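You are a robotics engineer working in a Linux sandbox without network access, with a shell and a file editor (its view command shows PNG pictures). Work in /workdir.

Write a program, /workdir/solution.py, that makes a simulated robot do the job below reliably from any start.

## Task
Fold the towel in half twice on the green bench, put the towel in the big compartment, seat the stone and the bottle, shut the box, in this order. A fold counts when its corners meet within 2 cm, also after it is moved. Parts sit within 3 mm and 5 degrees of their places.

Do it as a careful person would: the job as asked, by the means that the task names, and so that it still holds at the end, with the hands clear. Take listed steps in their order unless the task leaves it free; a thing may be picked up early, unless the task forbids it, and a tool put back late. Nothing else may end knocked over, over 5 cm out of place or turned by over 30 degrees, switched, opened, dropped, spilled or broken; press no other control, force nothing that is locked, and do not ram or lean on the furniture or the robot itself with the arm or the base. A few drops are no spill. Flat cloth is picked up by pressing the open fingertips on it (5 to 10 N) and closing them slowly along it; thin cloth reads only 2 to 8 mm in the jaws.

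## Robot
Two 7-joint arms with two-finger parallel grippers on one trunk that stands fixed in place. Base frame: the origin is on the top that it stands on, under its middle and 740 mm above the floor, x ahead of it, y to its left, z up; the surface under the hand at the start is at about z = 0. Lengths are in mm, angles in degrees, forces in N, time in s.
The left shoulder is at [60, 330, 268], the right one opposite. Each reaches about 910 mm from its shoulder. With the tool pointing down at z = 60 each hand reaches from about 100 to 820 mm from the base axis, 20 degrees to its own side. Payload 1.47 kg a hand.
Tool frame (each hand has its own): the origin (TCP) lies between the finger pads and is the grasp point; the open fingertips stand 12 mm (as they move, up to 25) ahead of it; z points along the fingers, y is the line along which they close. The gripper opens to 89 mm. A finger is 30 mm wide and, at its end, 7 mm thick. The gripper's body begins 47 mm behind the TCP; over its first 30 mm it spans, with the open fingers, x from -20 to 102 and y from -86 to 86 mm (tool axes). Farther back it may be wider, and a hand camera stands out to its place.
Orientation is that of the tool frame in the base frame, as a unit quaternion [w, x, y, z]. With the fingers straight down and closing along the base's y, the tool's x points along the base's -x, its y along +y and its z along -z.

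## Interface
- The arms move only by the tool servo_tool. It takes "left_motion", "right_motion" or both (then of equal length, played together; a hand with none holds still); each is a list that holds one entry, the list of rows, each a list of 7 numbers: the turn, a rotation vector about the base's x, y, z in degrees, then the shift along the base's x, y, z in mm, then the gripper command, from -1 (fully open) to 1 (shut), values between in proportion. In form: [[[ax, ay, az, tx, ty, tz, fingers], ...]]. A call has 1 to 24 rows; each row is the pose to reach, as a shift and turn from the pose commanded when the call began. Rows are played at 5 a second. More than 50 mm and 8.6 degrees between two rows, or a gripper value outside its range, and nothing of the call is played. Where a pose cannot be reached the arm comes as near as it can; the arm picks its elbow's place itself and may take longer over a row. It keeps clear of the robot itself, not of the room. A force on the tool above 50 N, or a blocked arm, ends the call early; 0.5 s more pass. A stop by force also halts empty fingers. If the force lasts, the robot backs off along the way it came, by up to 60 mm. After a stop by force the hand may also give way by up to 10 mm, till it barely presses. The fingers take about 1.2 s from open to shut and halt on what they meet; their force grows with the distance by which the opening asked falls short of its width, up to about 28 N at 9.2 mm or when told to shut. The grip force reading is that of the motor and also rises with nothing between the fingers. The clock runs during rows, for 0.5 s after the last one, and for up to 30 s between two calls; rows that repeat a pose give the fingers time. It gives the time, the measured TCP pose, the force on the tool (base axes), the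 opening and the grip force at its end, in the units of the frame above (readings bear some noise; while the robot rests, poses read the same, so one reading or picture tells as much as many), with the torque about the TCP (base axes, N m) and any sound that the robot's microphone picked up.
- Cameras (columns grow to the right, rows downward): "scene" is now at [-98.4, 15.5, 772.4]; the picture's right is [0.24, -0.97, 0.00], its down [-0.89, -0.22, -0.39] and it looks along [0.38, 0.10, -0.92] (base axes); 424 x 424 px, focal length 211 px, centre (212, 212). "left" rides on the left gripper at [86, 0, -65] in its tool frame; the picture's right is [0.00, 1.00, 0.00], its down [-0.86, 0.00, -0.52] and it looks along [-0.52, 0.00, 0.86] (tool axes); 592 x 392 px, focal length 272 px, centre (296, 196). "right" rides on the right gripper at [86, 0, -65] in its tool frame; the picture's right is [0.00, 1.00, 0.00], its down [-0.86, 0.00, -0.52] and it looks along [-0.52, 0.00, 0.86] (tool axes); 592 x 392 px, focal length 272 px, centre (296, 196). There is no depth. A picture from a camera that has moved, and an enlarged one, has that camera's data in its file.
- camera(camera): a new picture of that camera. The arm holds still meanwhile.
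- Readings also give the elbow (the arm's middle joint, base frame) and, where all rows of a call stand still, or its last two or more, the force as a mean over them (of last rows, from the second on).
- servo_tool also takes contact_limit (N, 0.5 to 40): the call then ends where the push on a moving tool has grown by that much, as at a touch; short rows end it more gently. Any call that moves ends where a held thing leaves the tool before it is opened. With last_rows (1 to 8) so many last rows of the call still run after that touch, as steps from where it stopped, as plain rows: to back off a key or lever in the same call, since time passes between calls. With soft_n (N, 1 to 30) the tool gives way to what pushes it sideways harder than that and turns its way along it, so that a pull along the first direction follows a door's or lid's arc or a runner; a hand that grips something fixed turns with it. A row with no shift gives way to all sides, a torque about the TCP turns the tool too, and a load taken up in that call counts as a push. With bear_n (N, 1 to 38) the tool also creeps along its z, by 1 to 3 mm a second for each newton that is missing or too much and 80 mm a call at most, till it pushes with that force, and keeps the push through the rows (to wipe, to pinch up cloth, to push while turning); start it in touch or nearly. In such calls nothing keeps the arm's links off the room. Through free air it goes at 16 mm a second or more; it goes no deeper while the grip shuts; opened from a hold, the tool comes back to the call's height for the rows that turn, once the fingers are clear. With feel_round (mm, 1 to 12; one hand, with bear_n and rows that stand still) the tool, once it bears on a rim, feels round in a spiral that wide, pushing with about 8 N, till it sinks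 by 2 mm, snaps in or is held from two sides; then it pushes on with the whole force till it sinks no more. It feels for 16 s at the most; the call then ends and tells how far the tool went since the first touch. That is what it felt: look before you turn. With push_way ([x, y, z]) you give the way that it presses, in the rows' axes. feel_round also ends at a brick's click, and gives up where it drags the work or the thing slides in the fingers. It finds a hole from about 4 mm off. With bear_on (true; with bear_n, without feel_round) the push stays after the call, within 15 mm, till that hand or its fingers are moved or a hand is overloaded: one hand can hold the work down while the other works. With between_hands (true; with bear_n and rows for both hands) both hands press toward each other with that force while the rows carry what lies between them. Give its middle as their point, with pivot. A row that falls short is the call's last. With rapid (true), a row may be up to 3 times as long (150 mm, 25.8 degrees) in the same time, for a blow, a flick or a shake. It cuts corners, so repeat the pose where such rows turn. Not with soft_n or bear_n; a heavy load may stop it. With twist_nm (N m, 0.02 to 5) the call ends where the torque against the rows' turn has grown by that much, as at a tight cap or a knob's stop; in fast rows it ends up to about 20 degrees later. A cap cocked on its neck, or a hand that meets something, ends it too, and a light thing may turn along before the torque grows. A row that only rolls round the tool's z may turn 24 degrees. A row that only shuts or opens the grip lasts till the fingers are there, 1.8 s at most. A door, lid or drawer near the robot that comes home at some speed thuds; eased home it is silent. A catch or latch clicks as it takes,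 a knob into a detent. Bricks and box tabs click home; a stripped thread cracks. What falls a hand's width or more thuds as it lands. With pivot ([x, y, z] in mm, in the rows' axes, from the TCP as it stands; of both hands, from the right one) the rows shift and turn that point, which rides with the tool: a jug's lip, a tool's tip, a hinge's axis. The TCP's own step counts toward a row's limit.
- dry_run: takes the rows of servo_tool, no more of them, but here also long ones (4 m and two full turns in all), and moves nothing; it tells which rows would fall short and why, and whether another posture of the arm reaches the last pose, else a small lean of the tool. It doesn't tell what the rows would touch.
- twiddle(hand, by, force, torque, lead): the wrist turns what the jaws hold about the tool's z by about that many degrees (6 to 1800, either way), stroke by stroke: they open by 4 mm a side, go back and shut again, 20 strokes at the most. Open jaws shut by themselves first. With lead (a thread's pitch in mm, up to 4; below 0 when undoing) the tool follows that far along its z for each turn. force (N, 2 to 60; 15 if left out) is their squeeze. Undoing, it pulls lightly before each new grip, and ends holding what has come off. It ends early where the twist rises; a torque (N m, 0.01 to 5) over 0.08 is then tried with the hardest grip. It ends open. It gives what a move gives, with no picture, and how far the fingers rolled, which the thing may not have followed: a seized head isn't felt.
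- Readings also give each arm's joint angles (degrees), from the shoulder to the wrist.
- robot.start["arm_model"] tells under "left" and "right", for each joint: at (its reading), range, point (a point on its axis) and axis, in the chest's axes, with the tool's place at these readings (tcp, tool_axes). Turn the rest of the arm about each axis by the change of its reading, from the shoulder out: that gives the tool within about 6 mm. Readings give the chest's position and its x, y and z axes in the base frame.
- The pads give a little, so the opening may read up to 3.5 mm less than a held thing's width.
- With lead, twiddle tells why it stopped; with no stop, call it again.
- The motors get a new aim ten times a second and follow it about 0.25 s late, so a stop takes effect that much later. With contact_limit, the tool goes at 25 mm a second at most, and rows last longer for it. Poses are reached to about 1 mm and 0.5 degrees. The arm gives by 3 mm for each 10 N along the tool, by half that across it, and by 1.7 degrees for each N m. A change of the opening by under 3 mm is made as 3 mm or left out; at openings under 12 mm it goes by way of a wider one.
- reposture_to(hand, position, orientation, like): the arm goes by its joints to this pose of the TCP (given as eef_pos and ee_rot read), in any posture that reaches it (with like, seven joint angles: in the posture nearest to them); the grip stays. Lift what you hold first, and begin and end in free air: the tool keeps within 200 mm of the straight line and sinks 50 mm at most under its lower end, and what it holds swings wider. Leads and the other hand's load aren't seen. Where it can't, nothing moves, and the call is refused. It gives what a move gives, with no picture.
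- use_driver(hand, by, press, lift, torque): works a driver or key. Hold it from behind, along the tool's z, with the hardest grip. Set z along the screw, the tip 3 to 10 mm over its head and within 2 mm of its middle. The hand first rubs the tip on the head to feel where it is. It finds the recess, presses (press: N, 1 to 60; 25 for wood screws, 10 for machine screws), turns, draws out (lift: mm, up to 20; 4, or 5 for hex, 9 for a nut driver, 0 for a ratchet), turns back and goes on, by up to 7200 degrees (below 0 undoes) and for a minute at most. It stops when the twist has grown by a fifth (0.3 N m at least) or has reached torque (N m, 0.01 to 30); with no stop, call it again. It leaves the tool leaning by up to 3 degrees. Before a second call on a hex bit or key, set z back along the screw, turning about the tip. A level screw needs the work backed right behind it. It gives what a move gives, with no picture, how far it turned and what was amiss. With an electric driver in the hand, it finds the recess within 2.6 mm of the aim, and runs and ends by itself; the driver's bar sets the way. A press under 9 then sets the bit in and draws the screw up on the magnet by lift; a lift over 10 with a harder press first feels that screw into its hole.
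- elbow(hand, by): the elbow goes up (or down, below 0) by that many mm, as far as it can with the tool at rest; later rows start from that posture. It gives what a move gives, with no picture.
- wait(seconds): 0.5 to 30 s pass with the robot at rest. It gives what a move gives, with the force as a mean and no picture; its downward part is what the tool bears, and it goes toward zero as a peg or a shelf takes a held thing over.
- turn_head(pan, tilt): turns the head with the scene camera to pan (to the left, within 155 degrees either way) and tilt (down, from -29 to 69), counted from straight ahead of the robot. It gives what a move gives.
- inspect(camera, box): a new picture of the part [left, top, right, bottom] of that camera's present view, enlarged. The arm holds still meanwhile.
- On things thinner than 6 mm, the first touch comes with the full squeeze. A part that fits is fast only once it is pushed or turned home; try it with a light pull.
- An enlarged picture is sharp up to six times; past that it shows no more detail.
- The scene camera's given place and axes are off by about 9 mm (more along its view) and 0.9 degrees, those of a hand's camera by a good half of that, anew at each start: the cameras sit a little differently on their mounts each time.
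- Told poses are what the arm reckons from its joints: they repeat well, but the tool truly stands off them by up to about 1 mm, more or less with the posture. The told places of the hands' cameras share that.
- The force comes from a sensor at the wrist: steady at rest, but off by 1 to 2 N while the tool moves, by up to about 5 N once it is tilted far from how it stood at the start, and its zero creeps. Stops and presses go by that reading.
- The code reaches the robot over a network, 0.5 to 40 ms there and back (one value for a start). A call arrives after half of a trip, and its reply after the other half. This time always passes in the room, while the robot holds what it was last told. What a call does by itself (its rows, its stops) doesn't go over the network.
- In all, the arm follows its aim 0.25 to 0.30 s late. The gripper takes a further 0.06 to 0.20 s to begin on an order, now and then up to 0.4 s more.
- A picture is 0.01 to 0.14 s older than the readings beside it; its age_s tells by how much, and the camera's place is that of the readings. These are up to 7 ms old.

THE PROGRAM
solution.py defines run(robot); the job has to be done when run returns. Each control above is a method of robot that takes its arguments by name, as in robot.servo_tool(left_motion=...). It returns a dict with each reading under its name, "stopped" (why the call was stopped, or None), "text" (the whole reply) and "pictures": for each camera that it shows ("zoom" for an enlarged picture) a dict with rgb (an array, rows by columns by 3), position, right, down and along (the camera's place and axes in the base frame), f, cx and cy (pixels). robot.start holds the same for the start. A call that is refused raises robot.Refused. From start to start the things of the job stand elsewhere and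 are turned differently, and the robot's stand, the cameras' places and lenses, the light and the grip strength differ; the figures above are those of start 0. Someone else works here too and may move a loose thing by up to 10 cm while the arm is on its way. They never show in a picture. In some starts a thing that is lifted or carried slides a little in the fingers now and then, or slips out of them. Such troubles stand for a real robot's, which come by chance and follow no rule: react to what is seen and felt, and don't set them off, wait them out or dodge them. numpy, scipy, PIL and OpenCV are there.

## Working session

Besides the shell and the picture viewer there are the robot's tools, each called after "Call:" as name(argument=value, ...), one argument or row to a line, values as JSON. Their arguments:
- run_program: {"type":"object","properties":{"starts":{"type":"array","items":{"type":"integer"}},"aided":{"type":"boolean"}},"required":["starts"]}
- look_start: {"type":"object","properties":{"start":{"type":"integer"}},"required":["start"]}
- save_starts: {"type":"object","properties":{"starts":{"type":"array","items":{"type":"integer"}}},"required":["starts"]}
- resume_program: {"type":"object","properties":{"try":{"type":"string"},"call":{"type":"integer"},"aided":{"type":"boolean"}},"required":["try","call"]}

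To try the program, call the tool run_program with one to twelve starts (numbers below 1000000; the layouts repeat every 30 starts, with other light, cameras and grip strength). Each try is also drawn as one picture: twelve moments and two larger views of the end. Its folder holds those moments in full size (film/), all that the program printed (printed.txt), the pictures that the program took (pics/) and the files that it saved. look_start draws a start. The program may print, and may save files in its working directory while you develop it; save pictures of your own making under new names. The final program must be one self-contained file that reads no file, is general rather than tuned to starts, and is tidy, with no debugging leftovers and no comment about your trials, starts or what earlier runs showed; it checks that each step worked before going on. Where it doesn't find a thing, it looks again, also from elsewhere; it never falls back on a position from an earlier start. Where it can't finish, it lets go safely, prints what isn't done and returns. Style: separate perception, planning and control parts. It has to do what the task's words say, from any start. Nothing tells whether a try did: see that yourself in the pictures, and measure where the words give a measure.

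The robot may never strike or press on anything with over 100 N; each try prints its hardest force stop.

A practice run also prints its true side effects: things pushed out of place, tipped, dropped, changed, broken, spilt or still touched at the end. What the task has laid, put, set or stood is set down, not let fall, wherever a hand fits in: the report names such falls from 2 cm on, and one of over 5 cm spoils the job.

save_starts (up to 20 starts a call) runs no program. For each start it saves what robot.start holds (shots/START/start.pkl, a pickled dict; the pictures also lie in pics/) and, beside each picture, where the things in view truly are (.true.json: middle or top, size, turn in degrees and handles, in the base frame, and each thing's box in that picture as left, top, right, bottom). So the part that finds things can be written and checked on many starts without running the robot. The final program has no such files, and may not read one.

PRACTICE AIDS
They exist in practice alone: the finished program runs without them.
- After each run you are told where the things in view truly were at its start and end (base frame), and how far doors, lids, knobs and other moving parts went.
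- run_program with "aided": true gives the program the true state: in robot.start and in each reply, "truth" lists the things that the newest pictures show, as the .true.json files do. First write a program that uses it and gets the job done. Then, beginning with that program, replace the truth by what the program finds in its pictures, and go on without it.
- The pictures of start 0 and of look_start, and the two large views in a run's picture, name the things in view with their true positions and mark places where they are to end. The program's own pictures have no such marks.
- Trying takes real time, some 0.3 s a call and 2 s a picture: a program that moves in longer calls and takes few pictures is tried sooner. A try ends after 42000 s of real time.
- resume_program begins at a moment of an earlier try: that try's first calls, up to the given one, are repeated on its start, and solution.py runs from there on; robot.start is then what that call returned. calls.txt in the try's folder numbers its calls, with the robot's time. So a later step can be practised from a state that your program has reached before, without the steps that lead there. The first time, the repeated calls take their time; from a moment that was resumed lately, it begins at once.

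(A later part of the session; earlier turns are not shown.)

View /workdir/dev/m.png

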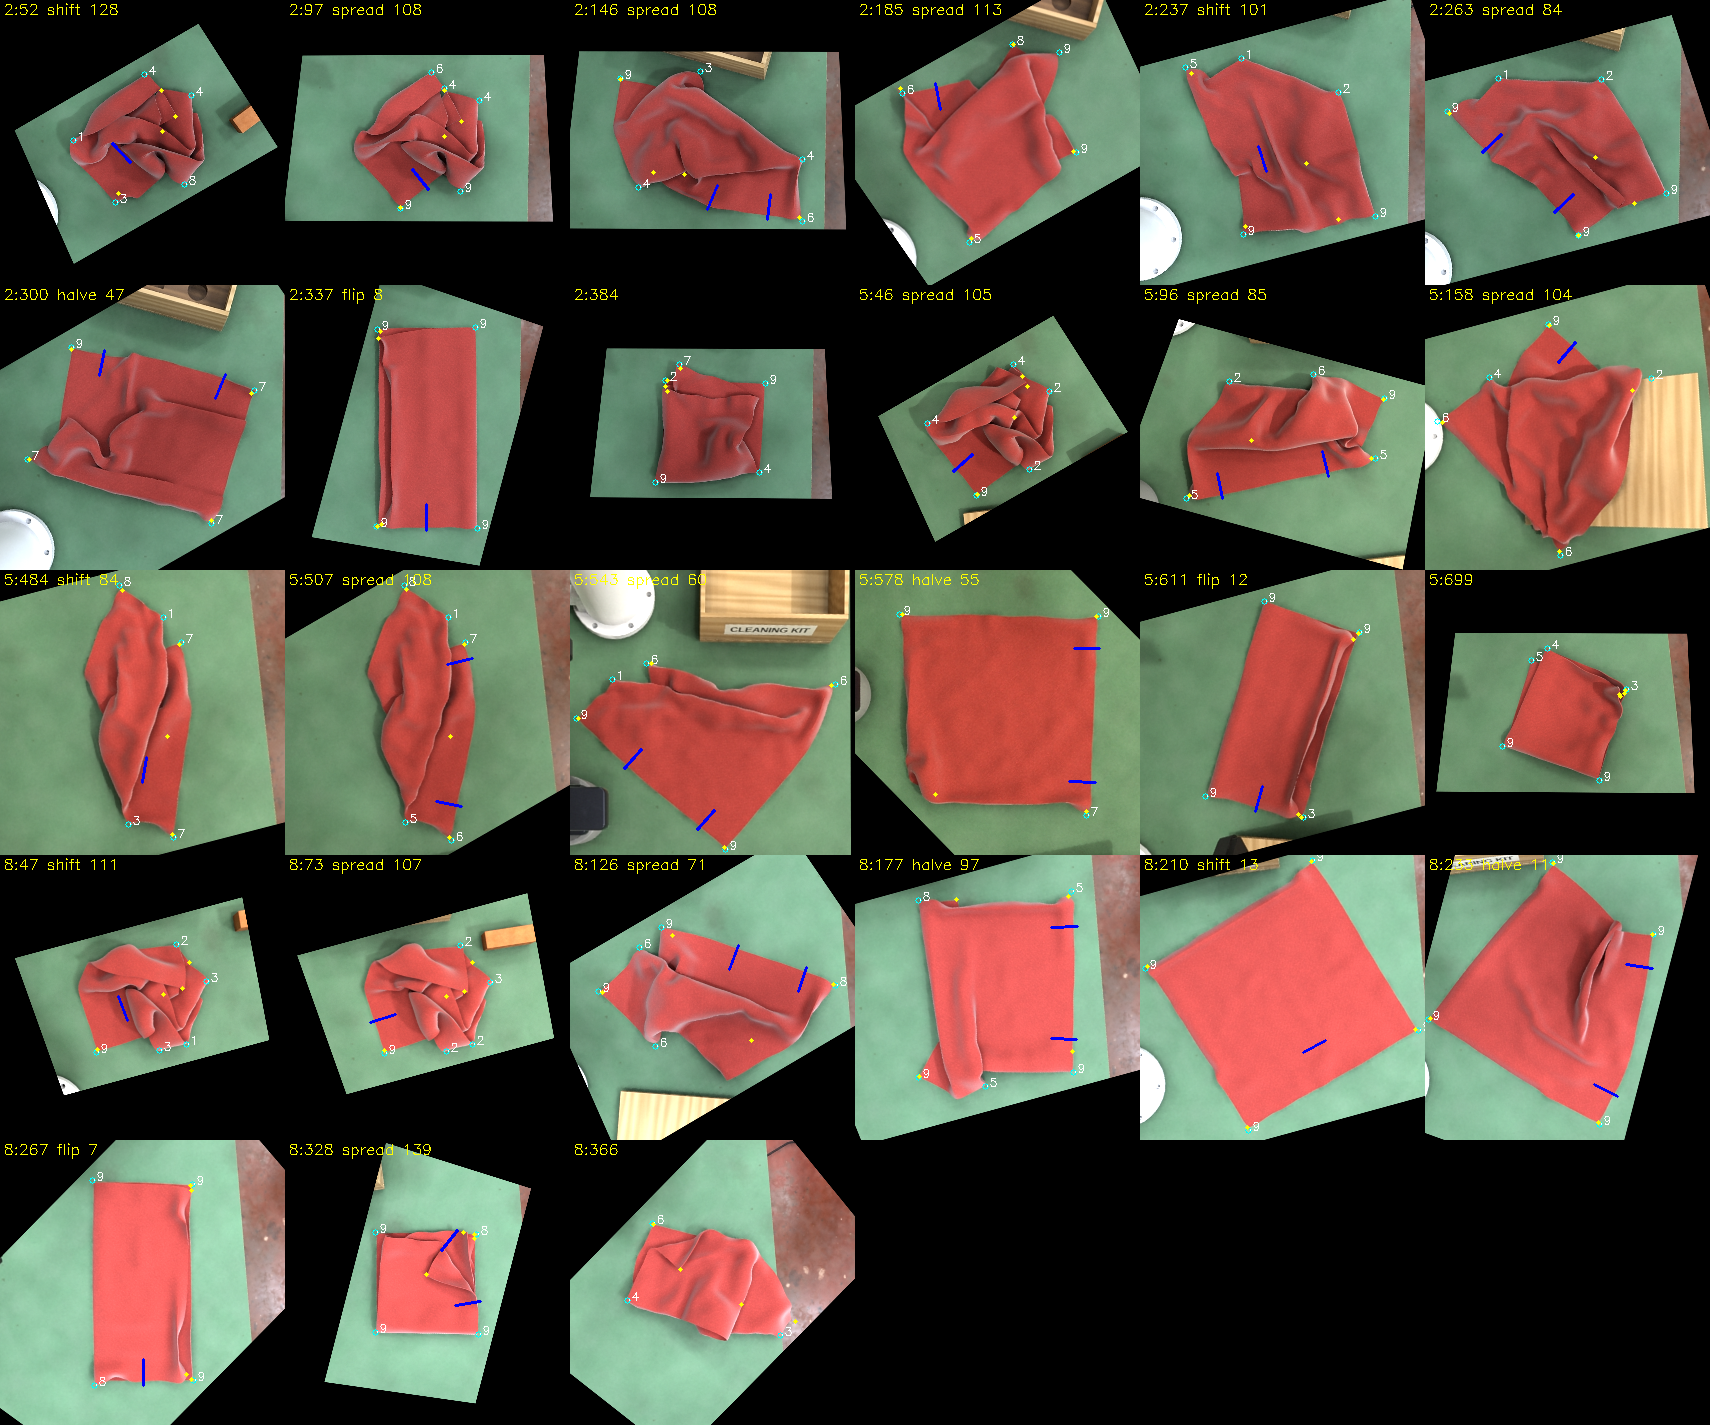

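```bash
cd /workdir/dev && cat > cu.py <<'EOF'
from seen import *
def closeups(r):
    for l in open(f'/workdir/runs/{r}/log.txt'):
        m=re.search(r'CLOSEUP (\w+) (\[.*?\]) (\[.*\])',l)
        if m: yield m[1],eval(m[2]),np.array(eval(m[3]))
if __name__=='__main__':
  ims=[]
  for r in sys.argv[2:]:
    for kind,ns,tips in closeups(r):
        if kind not in sys.argv[1]: continue
        vs=V(r,ns); K=np.array(vs[0].truth['towel']['own_corners'],float); p=K[norm(K[:,:2]-tips[:2]).argmin()]; c=placed(np.r_[p[:2],tips[2]],35.)[:2]
        R=Relief(vs[:3],Grid(c,75,0.6)); im,P=top(vs[2],c,75,0.53,z=8); hm=hmap(R,c,75,0.53,50)
        for k in K:
            q=vs[2].on_plane(vs[2].project(k),8.); cv2.circle(im,P(q),2,(255,255,0),-1); cv2.putText(im,f'{k[2]:.0f}',P(q),0,0.35,(255,255,255)); cv2.circle(hm,P(k),2,(255,255,255),-1)
        cv2.putText(im,f'{r[9:]}:{ns[0]} {kind}',(3,14),0,0.5,(255,255,0)); ims+=[im,hm]
  save(ims,6)
EOF
python3 cu.py halve,flip,stow 093_start2 093_start5 093_start8 093_start12 093_start17; for s in 2 5 8 12 17; do echo == $s;  grep -A40 "seen halve" ../runs/093_start$s/log.txt | grep -E "TOWEL|LANDED|level|bitten|TROUBLE|flip shift" | cut -c1-200; done
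```

```text
== 2
[337 659s] TOWEL seen halve open 0.51 top 18.0 [[3, 142, 11], [5, -145, 4], [-1, -148, 3], [6, 154, 12]] dist [7, 12, 287, 290, 299, 302]
[360 685s] level 0.0 -0.4 7.9
[362 690s] bitten [(3.6, 23.0)]
[364 694s] flip shift [-6.3 -7.1  0. ]
[364 694s] TOWEL aim open 0.26 top 99.0 [[-17, -5, 9], [-84, -30, 88], [-93, -18, 99], [-5, -9, 11]] dist [13, 15, 72, 77, 82, 88]
[366 697s] LANDED 31.02 267.52
[368 699s] TROUBLE an edge of the towel is not where it should be
[384 718s] TOWEL seen halve open 0.26 top 45.0 [[-3, 154, 10], [19, 183, 21], [-1, 146, 20], [0, 163, 9]] dist [8, 9, 17, 28, 36, 42]
== 5
[611 1236s] TOWEL seen halve open 0.5 top 19.0 [[-1, 144, 1], [4, 142, 3], [6, -143, 3], [2, -154, 2]] dist [6, 11, 285, 288, 296, 298]
[658 1305s] level 0.0 -0.13 8.1
[660 1310s] bitten [(6.5, 8.2)]
[662 1314s] flip shift [-0.6 -5.3  0. ]
[662 1314s] TOWEL aim open 0.26 top 90.0 [[-95, 36, 87], [-93, 25, 90], [-13, 4, 3], [-2, -1, 3]] dist [11, 12, 83, 88, 95, 100]
[664 1316s] LANDED 4.49 265.89
[666 1319s] LANDED 2.16 274.88
[668 1321s] LANDED 0.69 279.2
[671 1326s] TOWEL wipe open 0.26 top 47.0 [[-51, 41, 47], [-36, 23, 44], [-30, 1, 2], [-19, -3, 3]] dist [11, 23, 23, 31, 45, 54]
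[678 1338s] TOWEL wipe open 0.25 top 91.0 [[-58, 24, 91], [-33, 13, 83], [-32, 1, 3], [-20, -3, 3]] dist [12, 12, 21, 27, 35, 46]
[699 1367s] TOWEL seen flip open 0.26 top 52.0 [[-32, 6, 52], [-28, -2, 43], [-33, 2, 2], [-23, -2, 3]] dist [4, 5, 7, 9, 11, 12]
== 8
[267 530s] TOWEL seen halve open 0.51 top 19.0 [[11, 143, 5], [-1, -141, 2], [0, -150, 1], [3, 151, 6]] dist [9, 11, 285, 292, 294, 301]
[290 556s] level 0.0 -0.08 6.7
[292 561s] bitten [(8.8, 22.5)]
[294 565s] flip shift [-2.5 -4.2  0. ]
[294 565s] TOWEL aim open 0.26 top 94.0 [[-107, 47, 82], [-11, 0, 2], [-1, 0, 1], [-108, 52, 85]] dist [5, 10, 107, 110, 116, 119]
[296 568s] LANDED 0.32 267.03
[299 574s] TOWEL wipe open 0.26 top 38.0 [[-74, 31, 19], [1, 1, 3], [8, 1, 1], [-88, 59, 5]] dist [7, 31, 81, 87, 106, 112]
[307 586s] TOWEL wipe open 0.26 top 29.0 [[6, 17, 28], [-3, 0, 2], [4, 0, 1], [-60, 75, 17]] dist [7, 17, 19, 88, 94, 99]
[328 610s] TOWEL seen flip open 0.26 top 27.0 [[6, 16, 27], [-4, -1, 2], [3, -1, 1], [-59, 74, 13]] dist [7, 17, 20, 87, 93, 97]
[338 640s] bitten [(4.4, 14.3), (2.7, 7.0)]
[366 682s] TOWEL seen spread open 0.34 top 53.0 [[-47, -25, 3], [77, 111, 2], [103, 196, -19], [22, 17, 22]] dist [81, 89, 109, 184, 196, 267]
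== 12
[255 539s] TOWEL seen halve open 0.5 top 17.0 [[1, 151, 1], [8, 144, 3], [1, -142, 12], [5, -150, 11]] dist [9, 11, 286, 293, 294, 301]
[294 583s] TOWEL seen halve open 0.5 top 17.0 [[2, 152, 1], [9, 145, 3], [1, -139, 12], [6, -147, 11]] dist [9, 11, 284, 291, 292, 299]
[301 593s] level 0.0 -0.05 7.4
[303 598s] bitten [(11.5, 23.7)]
[305 602s] flip shift [-9.1  2.9  0. ]
[305 602s] TOWEL aim open 0.26 top 92.0 [[-107, 40, 58], [-94, 28, 78], [-11, 11, 12], [-3, 16, 11]] dist [9, 17, 85, 92, 100, 106]
[307 604s] LANDED 3.71 262.62
[309 606s] LANDED 0.07 270.04
[312 610s] TOWEL wipe open 0.27 top 30.0 [[-22, 6, 17], [-16, 8, 16], [-19, 12, 3], [-14, 14, 2]] dist [5, 6, 6, 6, 6, 11]
[319 623s] TOWEL wipe open 0.26 top 23.0 [[-29, 6, 17], [-22, 8, 14], [-25, 12, 2], [-21, 14, 1]] dist [4, 6, 6, 7, 7, 11]
[338 646s] TOWEL seen flip open 0.27 top 23.0 [[-32, 5, 17], [-25, 8, 14], [-28, 12, 2], [-24, 14, 1]] dist [4, 6, 6, 8, 8, 11]
[353 663s] level 0.0 -0.82 5.3
[354 664s] level 0.36 -0.48 6.9
[355 666s] level 0.58 -0.17 6.6
[357 670s] bitten [(4.0, 9.6)]
[369 697s] TOWEL stowed open 0.26 top 43.0 [[-92, 15, 19], [-95, 1, 9], [-92, -3, 9], [-19, 63, 8]] dist [4, 15, 18, 88, 98, 99]
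== 17
[241 462s] TOWEL seen halve open 0.49 top 20.0 [[-2, 149, 1], [0, 146, 13], [11, -147, 6], [6, -145, 5]] dist [4, 5, 291, 293, 294, 296]
[284 520s] level 0.0 0.02 8.8
[286 526s] bitten [(5.7, 14.1)]
[288 530s] flip shift [-3.9  5.   0. ]
[288 530s] TOWEL aim open 0.26 top 102.0 [[-97, 32, 90], [-92, 17, 102], [-3, 9, 5], [-4, 5, 4]] dist [4, 16, 88, 90, 96, 97]
[290 532s] LANDED 7.65 264.0
[292 534s] LANDED 3.76 279.3
[294 536s] LANDED 0.43 286.81
[297 542s] TOWEL wipe open 0.27 top 30.0 [[8, 12, 23], [19, 4, 5], [10, 9, 2], [8, 8, 1]] dist [2, 3, 4, 10, 11, 13]
[304 554s] TOWEL wipe open 0.26 top 27.0 [[4, 13, 24], [13, 8, 3], [5, 11, 2], [3, 9, 1]] dist [1, 3, 4, 9, 10, 10]
[323 577s] TOWEL seen flip open 0.27 top 26.0 [[17, 9, 20], [13, 5, 1], [5, 11, 2], [4, 10, 1]] dist [2, 6, 10, 10, 12, 13]
[338 593s] level 0.0 -0.92 6.8
[339 595s] level 0.41 -0.96 7.2
[340 596s] level 0.84 -0.75 6.7
[341 597s] level 1.18 -0.41 7.0
[343 602s] bitten [(4.4, 20.9)]
[353 621s] TOWEL stowed open 0.24 top 39.0 [[-87, 3, 29], [-81, 7, 7], [-81, 0, 8], [-71, 3, 7]] dist [6, 7, 7, 11, 11, 16]
```

View /workdir/dev/m.png

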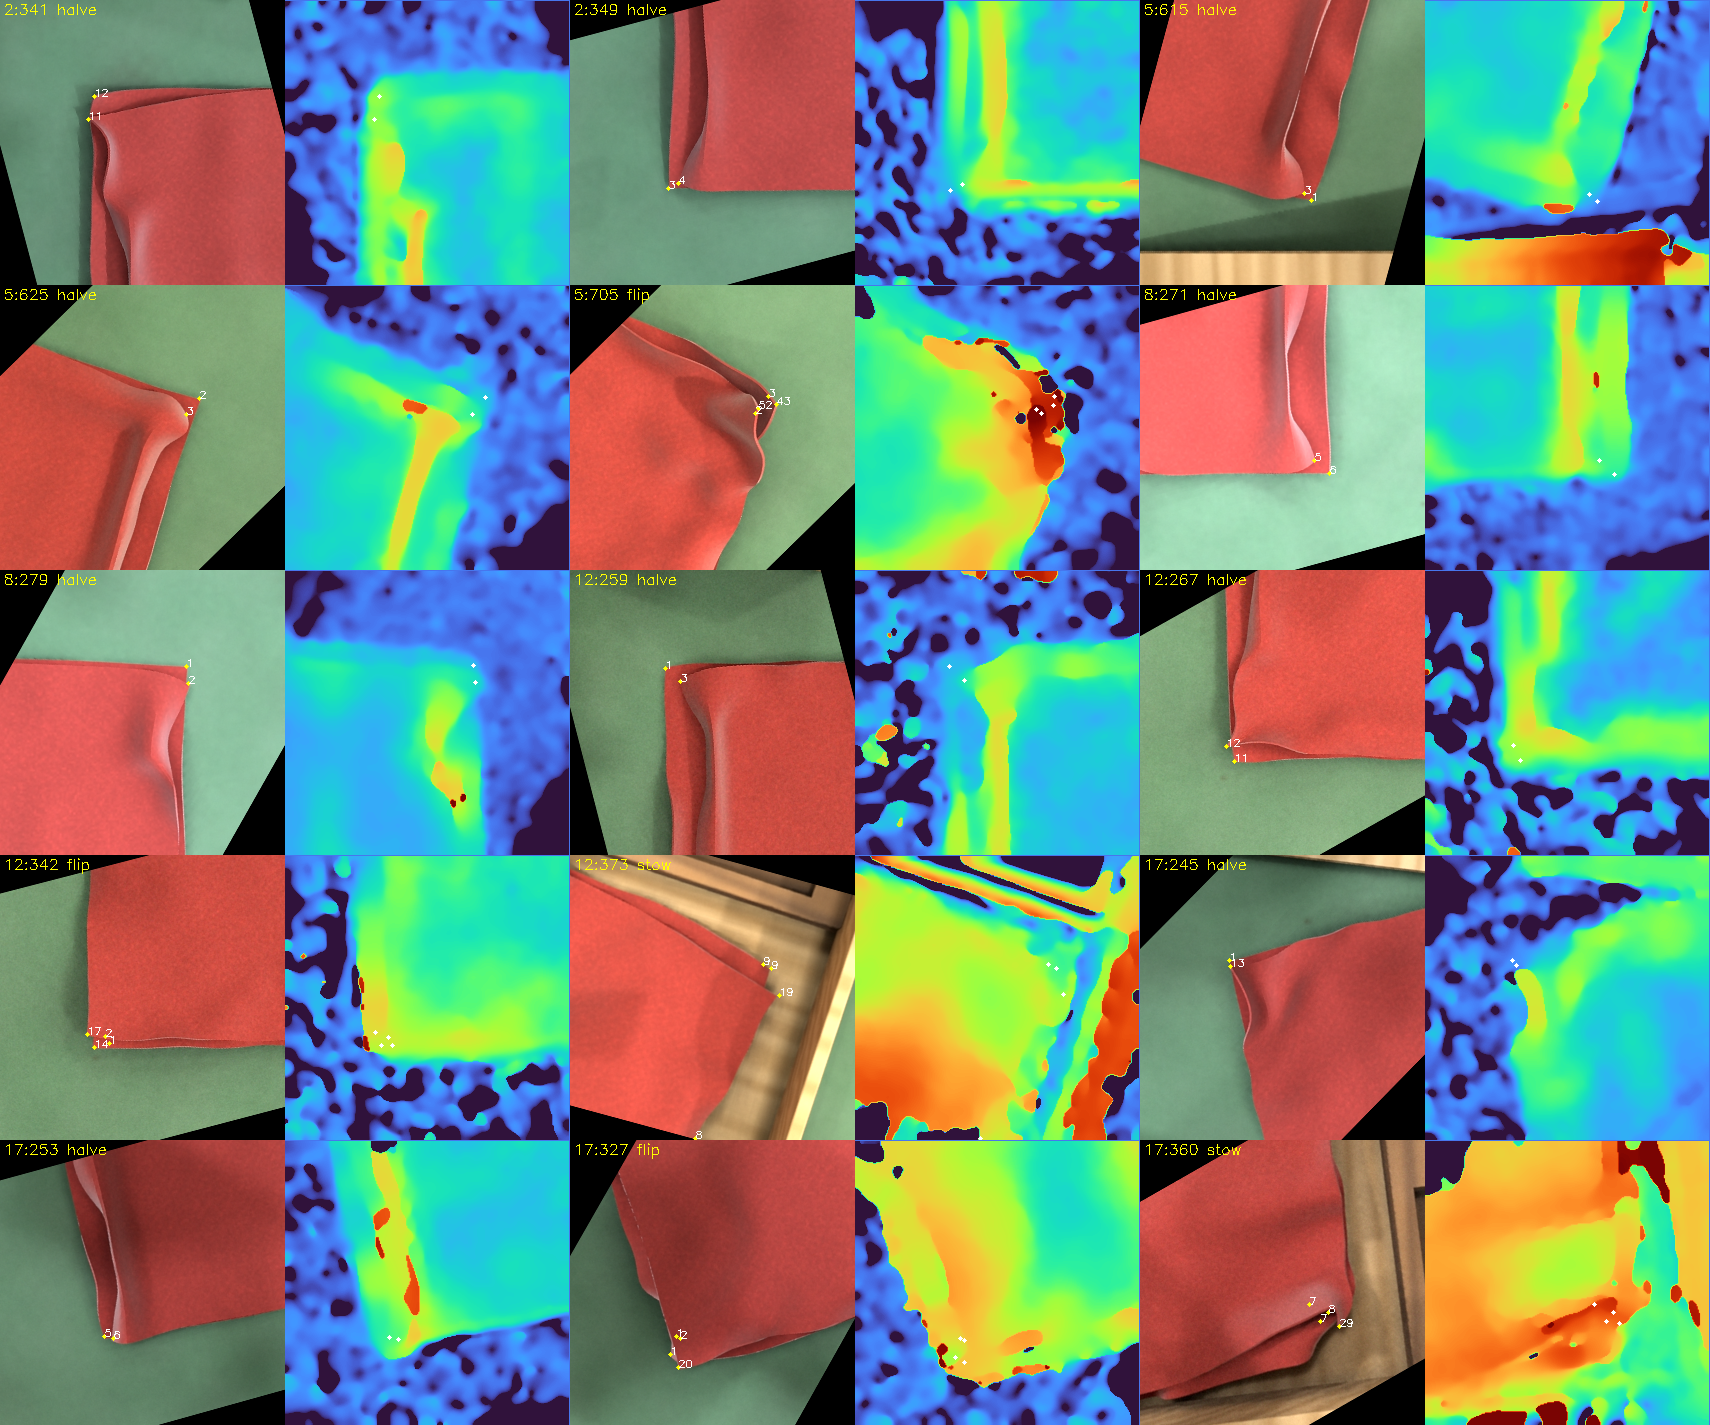

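```bash
cd /workdir && cat > solution.py <<'EOF'
import time, os
def run(robot):
    t=time.time()
    for _ in range(6): robot.camera(camera='left')
    print(round(t%1000), round(time.time()%1000), os.cpu_count())
EOF
cd dev; python3 - <<'EOF'
from seen import *
save([np.clip(v.rgb*1.2,0,255).astype(np.uint8) for v in V('093_start2',[364,366,368])+V('093_start8',[294,296,299])+V('093_start5',[668,671,678])],3)
EOF
```

```text
(no output)
```

Call:
resume_program(
  try="093_start12",
  call=2,
)

```text
start 12: the program ran to its end; ended at 2 s after 6 calls; force stops 0; side effects: none; picture: runs/094_start12/film.png
truly, at the start (base frame, mm): towel middle [312.0, -173.0, 17.0], its own corners [[333.0, -167.0, 1.0], [371.0, -119.0, 12.0], [370.0, -162.0, 26.0], [246.0, -274.0, 1.0]], 27% lying open; green bench top [161.0, -174.0, 0.0], turned 87.0 degrees; big compartment top [312.0, 158.0, 6.0], turned -18.0 degrees; cleaning kit box middle [322.0, 188.0, 31.0], turned -18.0 degrees; oilstone middle [182.0, -347.0, 13.0], turned 22.0 degrees; dropper bottle middle [434.0, -297.0, 23.0], turned -116.0 degrees; kit box lid middle [151.0, -562.0, 20.0], turned -164.0 degrees
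truly, at the end (base frame, mm): towel middle [312.0, -173.0, 17.0], its own corners [[333.0, -167.0, 1.0], [371.0, -119.0, 12.0], [370.0, -162.0, 26.0], [246.0, -274.0, 1.0]], 27% lying open; green bench top [161.0, -174.0, 0.0], turned 87.0 degrees; big compartment top [312.0, 158.0, 6.0], turned -18.0 degrees; cleaning kit box middle [322.0, 188.0, 31.0], turned -18.0 degrees; oilstone middle [182.0, -347.0, 13.0], turned 22.0 degrees; dropper bottle middle [434.0, -297.0, 23.0], turned -116.0 degrees; kit box lid middle [151.0, -562.0, 20.0], turned -164.0 degrees
459 461 2
```

Call:
resume_program(
  try="093_start17",
  call=2,
)

```text
start 17: the program ran to its end; ended at 1 s after 6 calls; force stops 0; side effects: none; picture: runs/095_start17/film.png
truly, at the start (base frame, mm): towel middle [211.0, 126.0, 17.0], its own corners [[190.0, 114.0, 1.0], [176.0, 45.0, 30.0], [179.0, 72.0, 34.0], [273.0, 227.0, 1.0]], 26% lying open; green bench top [295.0, 84.0, 0.0], turned -93.0 degrees; big compartment top [229.0, -147.0, 6.0], turned -83.0 degrees; cleaning kit box middle [260.0, -143.0, 31.0], turned -83.0 degrees; oilstone middle [175.0, 242.0, 13.0], turned -33.0 degrees; dropper bottle middle [52.0, 232.0, 23.0], turned 127.0 degrees; kit box lid middle [367.0, 524.0, 20.0], turned 83.0 degrees
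truly, at the end (base frame, mm): towel middle [211.0, 126.0, 17.0], its own corners [[190.0, 114.0, 1.0], [176.0, 45.0, 30.0], [179.0, 72.0, 34.0], [273.0, 227.0, 1.0]], 26% lying open; green bench top [295.0, 84.0, 0.0], turned -93.0 degrees; big compartment top [229.0, -147.0, 6.0], turned -83.0 degrees; cleaning kit box middle [260.0, -143.0, 31.0], turned -83.0 degrees; oilstone middle [175.0, 242.0, 13.0], turned -33.0 degrees; dropper bottle middle [52.0, 232.0, 23.0], turned 127.0 degrees; kit box lid middle [367.0, 524.0, 20.0], turned 83.0 degrees
476 478 2
```

View /workdir/dev/m.png

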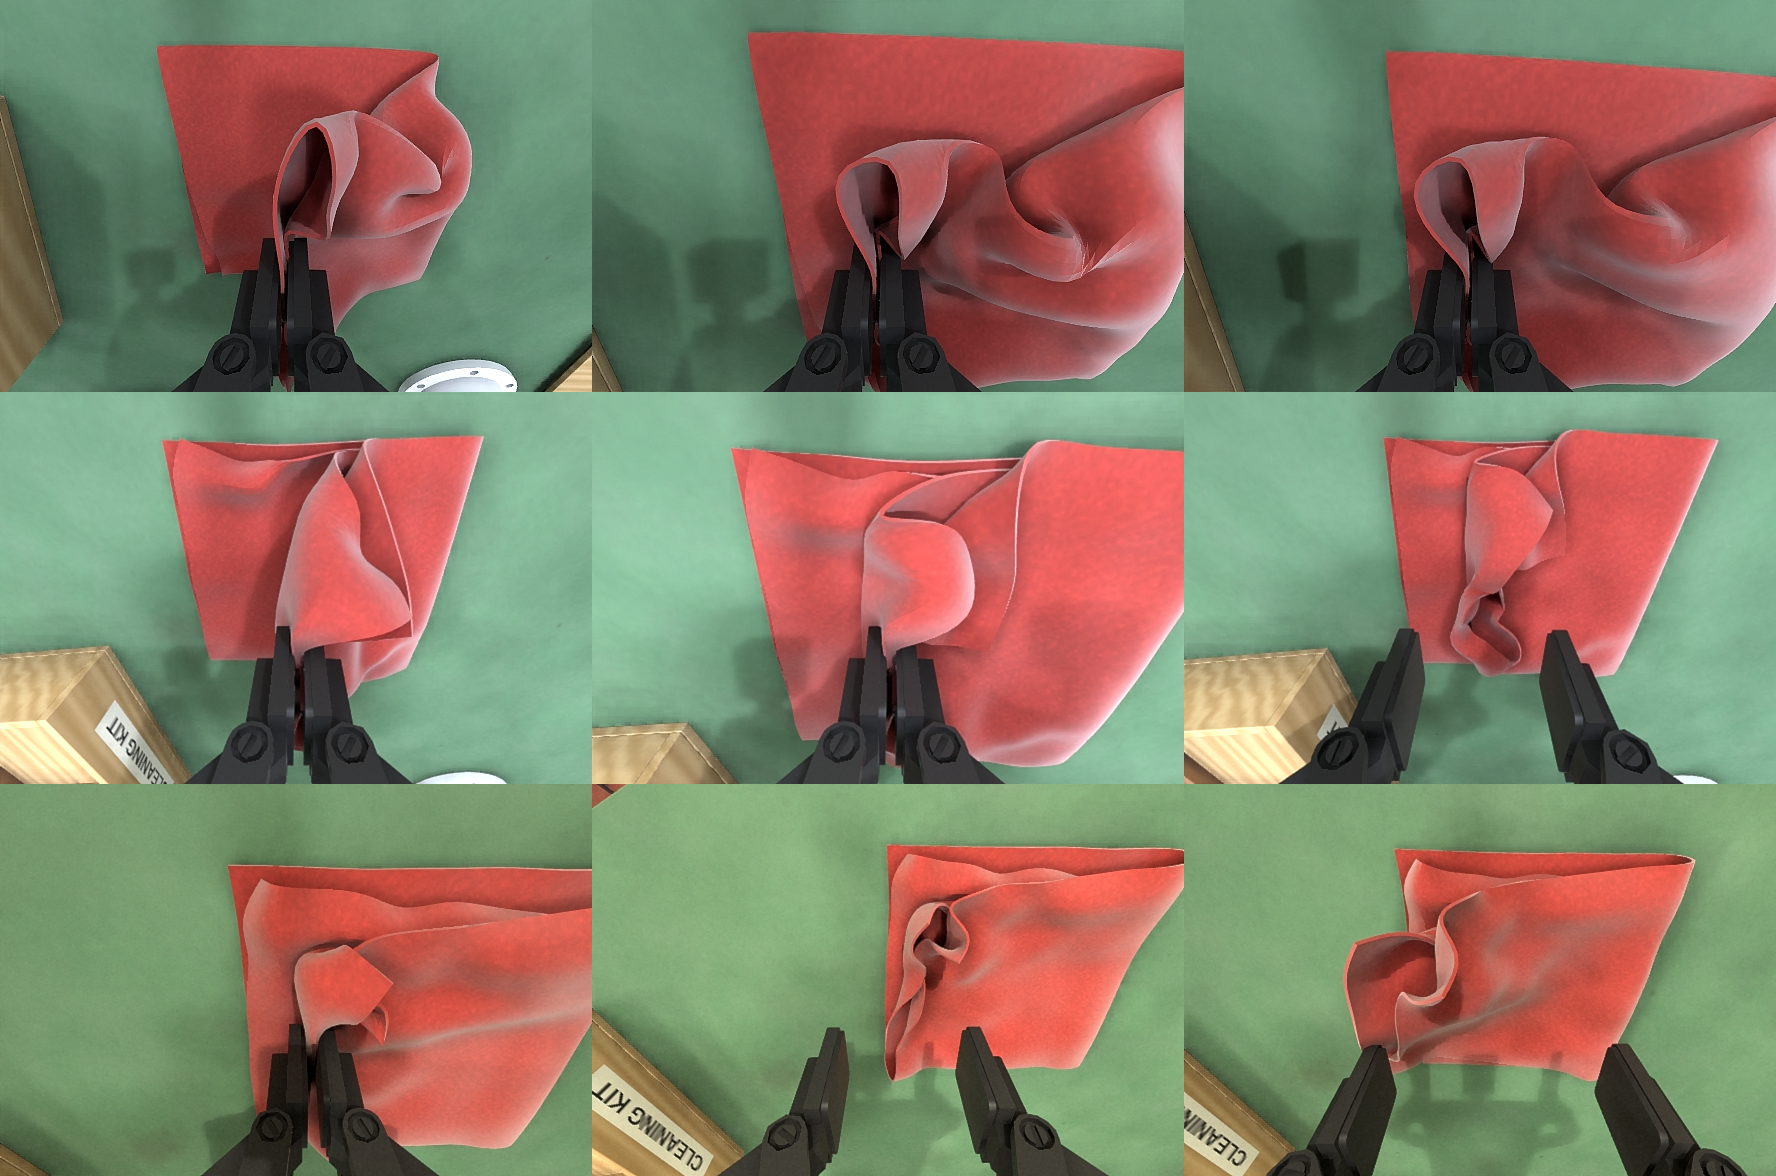

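```bash
cd /workdir && ls dev | tr '\n' ' '; ls runs | tr '\n' ' ' | sed 's/_start/:/g'; grep -l "HANDS\[::-1\]\|Jaw('left'.*Jaw('right'\|stances" dev/*.py; grep -n "flip\|quarter\|second" src_v1/g_strokes.py | head -20
```

```text
__pycache__ bite.py bite2.py build.py calib.py calib2.py calib3.py calib4.py cat.py chk.py cloth.py colors.py course9.pkl cu.py data e1.py e10.py e11.py e12.py e2.py e3.py e4.py e5.py e6.py e7.py e8.py e9.py ed.py edge1.py fake.py feas.py heap.py iklog.pkl iktest.py last.sh lib.py logs.sh m.png m1.png m2.png maps.png maps.py maps2.py mont.py p1.py p2.py queue.json res.py rigid.py sc1.py seen.py show.py side.py space.py st1.py st2.py st3.py stow.py survey.py survey0.png survey1.png t1.py t2.py t3.py t4.py t5.py t6.py tail.py towels.png truth.py tw0.py tw1.py tw2.py views.py x1.py xl2.py xlib.py 002:1 003:0 004:0 005:0 006:4 007:4 008:0 009:0 010:7 011:19 012:19 013:19 014:19 015:19 016:19 017:19 018:19 019:19 020:19 021:19 022:19 023:19 024:19 025:19 026:19 027:19 028:19 029:19 030:19 031:19 032:19 033:0 033:13 033:3 034:0 034:2 034:4 034:5 035:1 035:10 035:11 035:12 035:13 035:14 035:17 035:19 035:3 035:6 035:7 035:8 036:17 036:19 037:1 037:10 037:11 037:13 037:17 037:19 037:7 037:8 038:0 038:1 038:11 038:14 038:16 038:17 038:18 038:2 038:5 038:7 038:8 038:9 039:19 039:4 040:19 041:19 042:19 043:19 044:19 045:19 046:19 047:19 048:19 049:19 050:19 051:19 052:19 053:19 054:19 055:19 056:19 057:19 058:19 059:19 060:19 061:19 062:19 063:19 064:19 065:19 066:19 067:19 068:19 069:19 070:19 071:19 072:19 073:19 074:19 075:19 076:19 077:19 078:19 079:19 080:0 080:1 080:2 080:4 081:19 082:19 083:19 084:19 085:19 086:19 087:19 088:19 089:19 090:19 091:0 091:1 091:2 091:3 091:5 091:7 092:0 092:1 092:2 092:5 093:0 093:12 093:15 093:17 093:2 093:3 093:5 093:8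 094:12 095:17 dev/e5.py
dev/e8.py
dev/feas.py
dev/lib.py
40:    """`kind` is "spread", "halve", "quarter" or "stow"; the jaws hold at `offsets` to the left of the cloth's middle."""
83:                stroke = Stroke("quarter", tuple(end * (along - HALF_SIDE / 2) for along in alongs), HALF_SIDE)
85:            elif self.kind == "quarter" and end * sum(self.offsets) < 0:
87:            elif self.kind == "quarter":
122:    def pair(first, second):
123:        left, right = bite(min(first, second)), bite(max(first, second))
```

```bash
cd /workdir && cat dev/e8.py | cut -c1-260; cat dev/feas.py | cut -c1-220; for r in 069 070 071 072 073 074 075; do echo $r; head -c 700 runs/${r}_start19/printed.txt; done
```

```text
def run(robot):
  try:
    V = pop_variant(); print(V)
    place, (stroke, station) = restore(robot, V.get('state', '039_start19/s121.pkl')); arms = place.arms
    T = place.towel = Towel([place.eyes.look(V.get('cam', 'right'))], place.bench)
    K = KK(); room = place.room.without('towel'); W, inner = V.get('W', 56.), V.get('inner', 42.); opts = []
    for end, hands in itertools.product(V.get('ends', (1, -1)), (HANDS, HANDS[::-1])):
        near, far = ([2, 3], [0, 1])[::end]
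        a, b = K[near, :2].mean(0), K[far, :2].mean(0); ref = np.r_[a, heading(b - a)]; L = norm(b - a)
        side = int(np.sign((T.prism.centre - a) @ left_of(b - a))); leans = V.get('leans', (0., 16.))
        stance = (Jaw(hands[0], -side, leans[0]), Jaw(hands[1], side, leans[1]))
        def S(along, z, tilt=0., ref=ref, side=side): return np.array([np.r_[placed(ref, along, side * y), z, tilt] for y in V.get('ys', (30., 130.))])
        joints = {j.hand: upright_posture(j.hand, j.pose(s)) for j, s in zip(stance, S(15, 0))}
        m = -99 if np.isnan(list(joints.values())).any() else way_margin(stance, joints, [S(15, 0), S(L / 2, 115), S(L - 30, 5)], room)
        opts.append((m, stance, S, ref, L, side))
    print([round(float(o[0])) for o in opts]); m, stance, S, ref, L, side = max(opts, key=lambda o: o[0]); out = placed(ref, L); print(stance, side)
    f = Folder(place, Packer(place)); f.stance = stance; hs = f.hands
    approach = plan_approach(Course(HALVE, stance, ref, [S(inner - W / 2, 0.)], [], 0), place.room.without(*SEATS))
    tw('start', out)
    place.rest(other(approach[0][0])); arms.grip(dict.fromkeys(hs, W))
    for hand, joints in approach: place.go(hand, joints)
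    def play(states, ws=None, **o): arms.play({h: [f._poses(s, max(w, 3.))[h] for s, w in zip(states, [3.] * len(states) if ws is None else ws)] for h in hs}, None if ws is None else dict.fromkeys(hs, ws), **o)
    def B(w, z): return S(inner - W / 2 + V.get('anchor', .7) * (W - w) / 2, z, min(np.degrees(np.arctan2(V.get('h', 2.), w + 7)), 6))
    arms.move(f._poses(B(W, 40.), W), step=20., settle=1); arms.move(f._poses(B(W, 6.), W), step=6., contact_limit=6.)
    ws = np.r_[[W] * 4, np.linspace(W, 0, 11)[1:], 0]; play([B(w, 6.) for w in ws], ws, bear_n=V.get('F', 8.))
    snap(place, hs[0], None, 'bit'); tw(f'bit {[arms.width(h) for h in hs]}', out)
    a0 = inner - W / 2 + V.get('anchor', .7) * W / 2; a1 = L - V.get('land', 42.); H = V.get('H', 100.); et = V.get('tilt', 0.)
    def arc(s): return S(a0 + (a1 - a0) * (1 - np.cos(np.pi * s)) / 2, 9 + H * np.sin(np.pi * s) ** V.get('pow', 1.4), et * s)
    play([arc(s) for s in np.linspace(0, .8, 17)[1:]]); tw('late', out)
    play([arc(s) for s in np.linspace(.8, 1, 6)[1:]]); snap(place, hs[0], None, 'landed'); tw('landed', out)
    ws = np.linspace(0, 50., 4)[1:]; play([S(a1 + V.get('fwd', 0.) * w, 9., et) for w in ws], ws)
    arms.move(f._poses(S(a1, 70.), 50.), step=20.); snap(place, hs[0], None, 'released'); tw('released', out)
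    for a, h in V.get('wipes', []):
        def P(w, z): return S(L + a + w / 2 + 3.5, z, np.degrees(np.arctan2(h, w + 7)))
        arms.grip(dict.fromkeys(hs, 14.)); arms.move(f._poses(P(14., 70.), 14.)); arms.move(f._poses(P(14., 22.), 14.), step=20., settle=1); arms.move(f._poses(P(14., 8.), 14.), step=6., contact_limit=5.)
        ws = np.r_[[14.] * 3, np.linspace(14, 88, 11)[1:], 88]; play([P(w, 8.) for w in ws], ws, bear_n=V.get('sF', 5.))
        arms.move(f._poses(P(88., 80.), 88.), step=20.); snap(place, hs[0], None, 'wiped'); tw('wiped', out)
    f.let_go(88.)
    place.find_towel(placed(out, -70., side * 70.)[:2]); cam = [h for h in HANDS if np.abs(arms.joints(h) - resting_posture(h)).max() > 3][0]; snap(place, cam, None, 'final'); keep(place, stroke, station); print('calls', _S['calls'], cam)
  except Exception: print(traceback.format_exc()[-300:])
from truth import *
import time
def jaw_pose(places, facing, jaw, key):
    hand,offset,side,lean=jaw; along,height,tilt=key
    axes = tool_axes(facing - 90*side, -lean, side*tilt)
    tips = at_height(places + along*direction(facing) + offset*left_of(direction(facing)), height + 15*np.sin(np.radians(lean)))
    return Pose(tips - 24.3*axes[...,2], axes)
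def stroke_margin(room,places,facing,jaws,keys):
    m=np.full(len(places),99.); last=None
    for key in keys:
        live=m>0; q={}
        for jaw in jaws:
            pl,fa=places[live],facing[live]; best=np.full(len(pl),-99.); J=np.full((len(pl),7),np.nan)
            for tilt in key[2]:
                k=np.where(best<20)[0]
                p=jaw_pose(pl[k],fa[k],jaw,(*key[:2],tilt)); j=upright_posture(jaw[0],p)
                mm=np.min([joint_slack(j)*3,np.nan_to_num(j[:,3]-30,nan=-9)*2,room_gap(jaw[0],j,room.walls),things_gap(p,20,room.things.values())],0)
                up=mm>best[k]; best[k[up]]=mm[up]; J[k[up]]=j[up]
            q[jaw[0]]=J; m[live]=np.minimum(m[live],best)
        if len(jaws)==2: m[live]=np.minimum(m[live],arms_gap(q['left'],q['right'])*3+15)
        w=np.zeros((len(places),len(jaws))); w[live]=np.stack([j[:,6] for j in q.values()],1)
        if last is not None: m[np.abs(w-last).max(1)>120]=-1
        last=w
    return m
ANY=[0,20,-20,40,-40]; LAND=[-25,0]
def free_map(room):
    g=Grid([330,0],np.array([420,800]),8.); P=g.points
    return g,np.min([-room.bench.distance(P)]+[t.distance(P) for t in list(room.things.values())+FEET],0)
def sheet_margin(fm,places,facing,al,ac):
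    L=Rect(np.array([np.mean(al),np.mean(ac)]),0,(np.ptp(al),np.ptp(ac))).lattice(45); d=direction(facing)[:,None]
    return fm[0].read(fm[1],places[:,None]+L[:,:1]*d+L[:,1:]*left_of(d),-99).min(1)
S=np.array(list(itertools.product(range(0,680,20),range(-480,481,20),range(0,360,15))),float); PL,FA=S[:,:2],S[:,2]
def pair(hands,offs,leans): return [(hands[0],offs[0],1,leans[0]),(hands[1],offs[1],-1,leans[1])]
def cls(places,facing,hands):
    th=wrap(facing+(90 if hands[0]=='left' else -90)-90)+90
    return np.where(th<heading(places-SHOULDER['right'][:2]),0,np.where(th>heading(places-SHOULDER['left'][:2])+180,2,1))
def fold2(room,pl,fa):
    best=np.full(len(pl),-99.); d=direction(fa)
    for e in (1,-1):
        p2=pl+left_of(d)*152*e; f2=fa-90*e   # origin at the open corner
        for hands in (HANDS,HANDS[::-1]):
            jaws=pair(hands,(-48,-136),(0,22)) if e>0 else pair(hands,(136,48),(22,0))
            best=np.maximum(best,stroke_margin(room,p2,f2,jaws,[(15,3,[0]),(140,100,ANY),(255,10,LAND)]))
    return best
if __name__=='__main__':
  for s in range(20):
    th=things_of(s); b=rect_of(th['green bench']); u=left_of(direction(b.yaw)); u=u*np.sign(u[0]); t0=time.time(); out=[]
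    for keep in (('cleaning kit box','kit box lid'),('cleaning kit box',)):
        room=Room(b,[(b.centre+u*325,-u)] if b.centre[0]>235 else [(b.centre-u*325,u)],{k:rect_of(th[k]) for k in keep}); fm=free_map(room)
        F=np.full(3,-9.); Lm=np.full(3,-9.)
        m0=sheet_margin(fm,PL,FA,(-180,10),(-155,155)); ok=m0>0; pl,fa=PL[ok],FA[ok]
        for hands in (HANDS,HANDS[::-1]):
            m=np.minimum(m0[ok],stroke_margin(room,pl,fa,pair(hands,(102,-102),(0,0)),[(40,285,ANY),(-215,115,ANY),(-35,7,LAND)])); k=m>0
            m=np.minimum(m[k],fold2(room,pl[k],fa[k])); c=cls(pl[k],fa[k],hands)
            for i in range(3): F[i]=max(F[i],m[c==i].max(initial=-9))
        for e in (1,-1):   # corner on the left (1) or right of the hold; origin at the corner
            m0=sheet_margin(fm,PL,FA,(-20,290),(10*e,-220*e)); ok=m0>0; pl,fa=PL[ok],FA[ok]
            for hands in (HANDS,HANDS[::-1]):
                m=np.minimum(m0[ok],stroke_margin(room,pl,fa,pair(hands,sorted((-40*e,-130*e))[::-1],(12,12)),[(375,335,ANY),(190,170,ANY),(0,6,[0,20,-20])])); k=m>0
                for h2 in (HANDS,HANDS[::-1]):
                    p2=pl[k]+direction(fa[k])*125; f2=fa[k]-90*e
                    m2=np.minimum(m[k],stroke_margin(room,p2,f2,pair(h2,(102,-102),(0,0)),[(15,3,[0]),(100,285,ANY)])); c=cls(p2,f2,h2)
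                    for i in range(3): Lm[i]=max(Lm[i],m2[c==i].max(initial=-9))
        out.append(f'fold {F.round()} lay {Lm.round()}')
    print(s,*out,f'{time.time()-t0:.1f}')
069
{'state': '068_start19/s035.pkl', 'inset': 78, 'W': 54, 'inner': 40, 'h': 2, 'F': 8, 'anchor': 0.7, 'land': 40, 'end': -1, 'wipes': [[-92, 78, 0]], 'sh': 5, 'sF': 4}
Jaw(hand='left', side=1, lean=0.0) 63.4691157751584 1.0
TOWEL start open 0.51 top 18.0 [[-295, 0, 4], [-299, 0, 7], [0, 2, 4], [0, -2, 2]] dist [5, 5, 295, 296, 299, 299]
TOWEL bit 7.2 open 0.47 top 28.0 [[-295, 12, 8], [-299, 10, 13], [-2, 3, 5], [-2, -1, 3]] dist [5, 6, 293, 294, 297, 297]
TOWEL landed open 0.26 top 44.0 [[-70, 20, 18], [-58, 22, 44], [0, 2, 5], [0, -3, 2]] dist [5, 29, 72, 73, 75, 76]
TOWEL end open 0.27 top 46.0 [[-61, 24, 46], [-3, 2, 14], [-8, 1, 3], [-7, -3, 1]] dist [5, 12, 15, 70, 72, 76]
TOWEL wiped op070
{'state': '068_start19/s035.pkl', 'inset': 78, 'W': 54, 'inner': 40, 'h': 2, 'F': 8, 'anchor': 0.7, 'land': 40, 'end': 1, 'wipes': [[-92, 78, 0]], 'sh': 5, 'sF': 4}
Jaw(hand='left', side=-1, lean=0.0) 74.69455893135697 -1.0
TOWEL start open 0.51 top 18.0 [[-2, 0, 4], [2, 0, 7], [-297, -2, 4], [-297, 2, 2]] dist [5, 5, 295, 296, 299, 299]
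TOWEL bit 5.8 open 0.48 top 25.0 [[-10, -2, 5], [-5, -2, 7], [-308, -24, 13], [-302, -8, 1]] dist [5, 20, 292, 296, 299, 303]
TOWEL landed open 0.24 top 38.0 [[5, -2, 5], [10, -1, 8], [-70, -20, 35], [-62, -4, 9]] dist [5, 32, 67, 72, 83, 86]
TOWEL end open 0.24 top 26.0 [[2, -2, 5], [6, -3, 8], [-68, -3, 14], [-65, 0, 8]] dist [5, 7, 67, 71, 71, 74]
TOWEL w071
{'state': '068_start19/s035.pkl', 'inset': 78, 'W': 54, 'inner': 40, 'h': 2, 'F': 8, 'anchor': 0.7, 'land': 40, 'end': -1, 'wipes': [[-92, 78, 0]], 'sh': 5, 'sF': 4, 'twist': [0, 15, 35, 35, 30, 0]}
Jaw(hand='left', side=1, lean=0.0) 63.45120895957062 1.0
TOWEL start open 0.51 top 18.0 [[-295, 0, 4], [-299, 0, 7], [0, 2, 4], [0, -2, 2]] dist [5, 5, 295, 296, 299, 299]
TOWEL bit 6.5 open 0.46 top 24.0 [[-298, 10, 14], [-297, 12, 16], [-8, 4, 4], [-6, -1, 2]] dist [3, 6, 289, 290, 291, 292]
TOWEL landed open 0.25 top 41.0 [[-73, 20, 13], [-64, 23, 41], [-1, -4, 7], [2, -8, 3]] dist [6, 30, 77, 77, 81, 82]
TOWEL end open 0.26 top 38.0 [[-78, 20, 12], [-71, 11, 38], [-1, -3, 6], [0, -8, 3]] dist072
Jaw(hand='left', side=-1, lean=0.0) 74.69455893135697 -1.0
TOWEL bit 4.7 open 0.48 top 19.0 [[-10, -2, 5], [-7, -2, 7], [-308, -20, 2], [-306, -11, 1]] dist [4, 10, 296, 299, 299, 302]
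TOWEL landed open 0.24 top 28.0 [[2, 1, 5], [6, 2, 7], [-75, -15, 16], [-66, -7, 16]] dist [5, 12, 70, 74, 80, 84]
length 145.71149848502228 12.781928918335066
TOWEL wiped open 0.25 top 34.0 [[15, -5, 1], [18, -4, 3], [24, -8, 34], [-22, -5, 12]] dist [4, 32, 34, 38, 41, 51]
calls 29 [[-123.6, 19.3], [-155.5, 2.0]]
Jaw(hand='right', side=1, lean=0.0) -28
TOWEL pre open 0.25 top 34.0 [[-5, 4, 1], [-8, 5, 3], [-10, 12, 34], [23, -20, 12]] dist [4, 32, 34, 38, 41, 51]
lace.travel(hand, jaw.pose(B(W, 90.)[0], W))
073
Jaw(hand='left', side=1, lean=0.0) 63.4691157751584 1.0
TOWEL bit 7.9 open 0.48 top 24.0 [[-298, 9, 1], [-300, 13, 2], [-2, 3, 5], [-2, -1, 3]] dist [5, 5, 296, 297, 298, 298]
TOWEL landed open 0.26 top 39.0 [[-74, 14, 19], [-72, 23, 34], [-5, 1, 8], [-2, -2, 3]] dist [6, 18, 71, 75, 75, 81]
length 156.3020446305927 -0.7567135299828758
TOWEL wiped open 0.27 top 26.0 [[-14, 2, 19], [-3, 4, 12], [-10, -2, 6], [-8, -5, 3]] dist [4, 11, 13, 13, 14, 18]
calls 29 [[-161.4, -3.5], [-6.0, 151.3]]
Jaw(hand='right', side=-1, lean=0.0) 15
TOWEL pre open 0.27 top 26.0 [[5, 2, 19], [-1, -7, 12], [-1, 3, 6], [-4, 2, 3]] dist [4, 11, 13, 13, 14, 18]
TOWEL bit 4.7 open 0.24 top 35.0 [[35, 4, 35], [36, -5, 1074
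TOWEL bit 9.7 open 0.47 top 27.0 [[-6, -1, 5], [-2, -1, 7], [-301, -30, 7], [-300, -25, 2]] dist [4, 7, 295, 296, 299, 300]
length 165.90699690174534 5.002801599853012
TOWEL end open 0.27 top 29.0 [[11, 0, 4], [14, 1, 6], [17, -4, 11], [-81, -71, 5]] dist [4, 8, 10, 116, 118, 119]
s.items()}, **options)
                      ^^^^^^^^^^^^^^^^^^^^^^^^^^^^^^^^^^^^^^^^^^^^
  File "solution.py", line 1572, in play
    raise Trouble(stopped or "out of reach")
<run_path>.Trouble: stopped in row 3 (right hand): the held thing left the tool; the commanded pose is now the measured one

075
TOWEL bit 9.4 open 0.48 top 31.0 [[-4, -1, 5], [0, -1, 7], [-299, -32, 10], [-298, -27, 8]] dist [4, 6, 295, 297, 299, 301]
length 163.54006209310614 4.889301040490743
TOWEL end open 0.27 top 28.0 [[51, -9, 3], [55, -10, 5], [61, -16, 18], [-30, -63, 17]] dist [4, 15, 19, 98, 101, 102]
TOWEL wiped open 0.27 top 26.0 [[47, -10, 3], [51, -11, 5], [57, -17, 18], [-20, -67, 19]] dist [5, 15, 19, 90, 92, 92]
calls 30 [[-106.4, 54.5], [-159.8, -0.7]]
```

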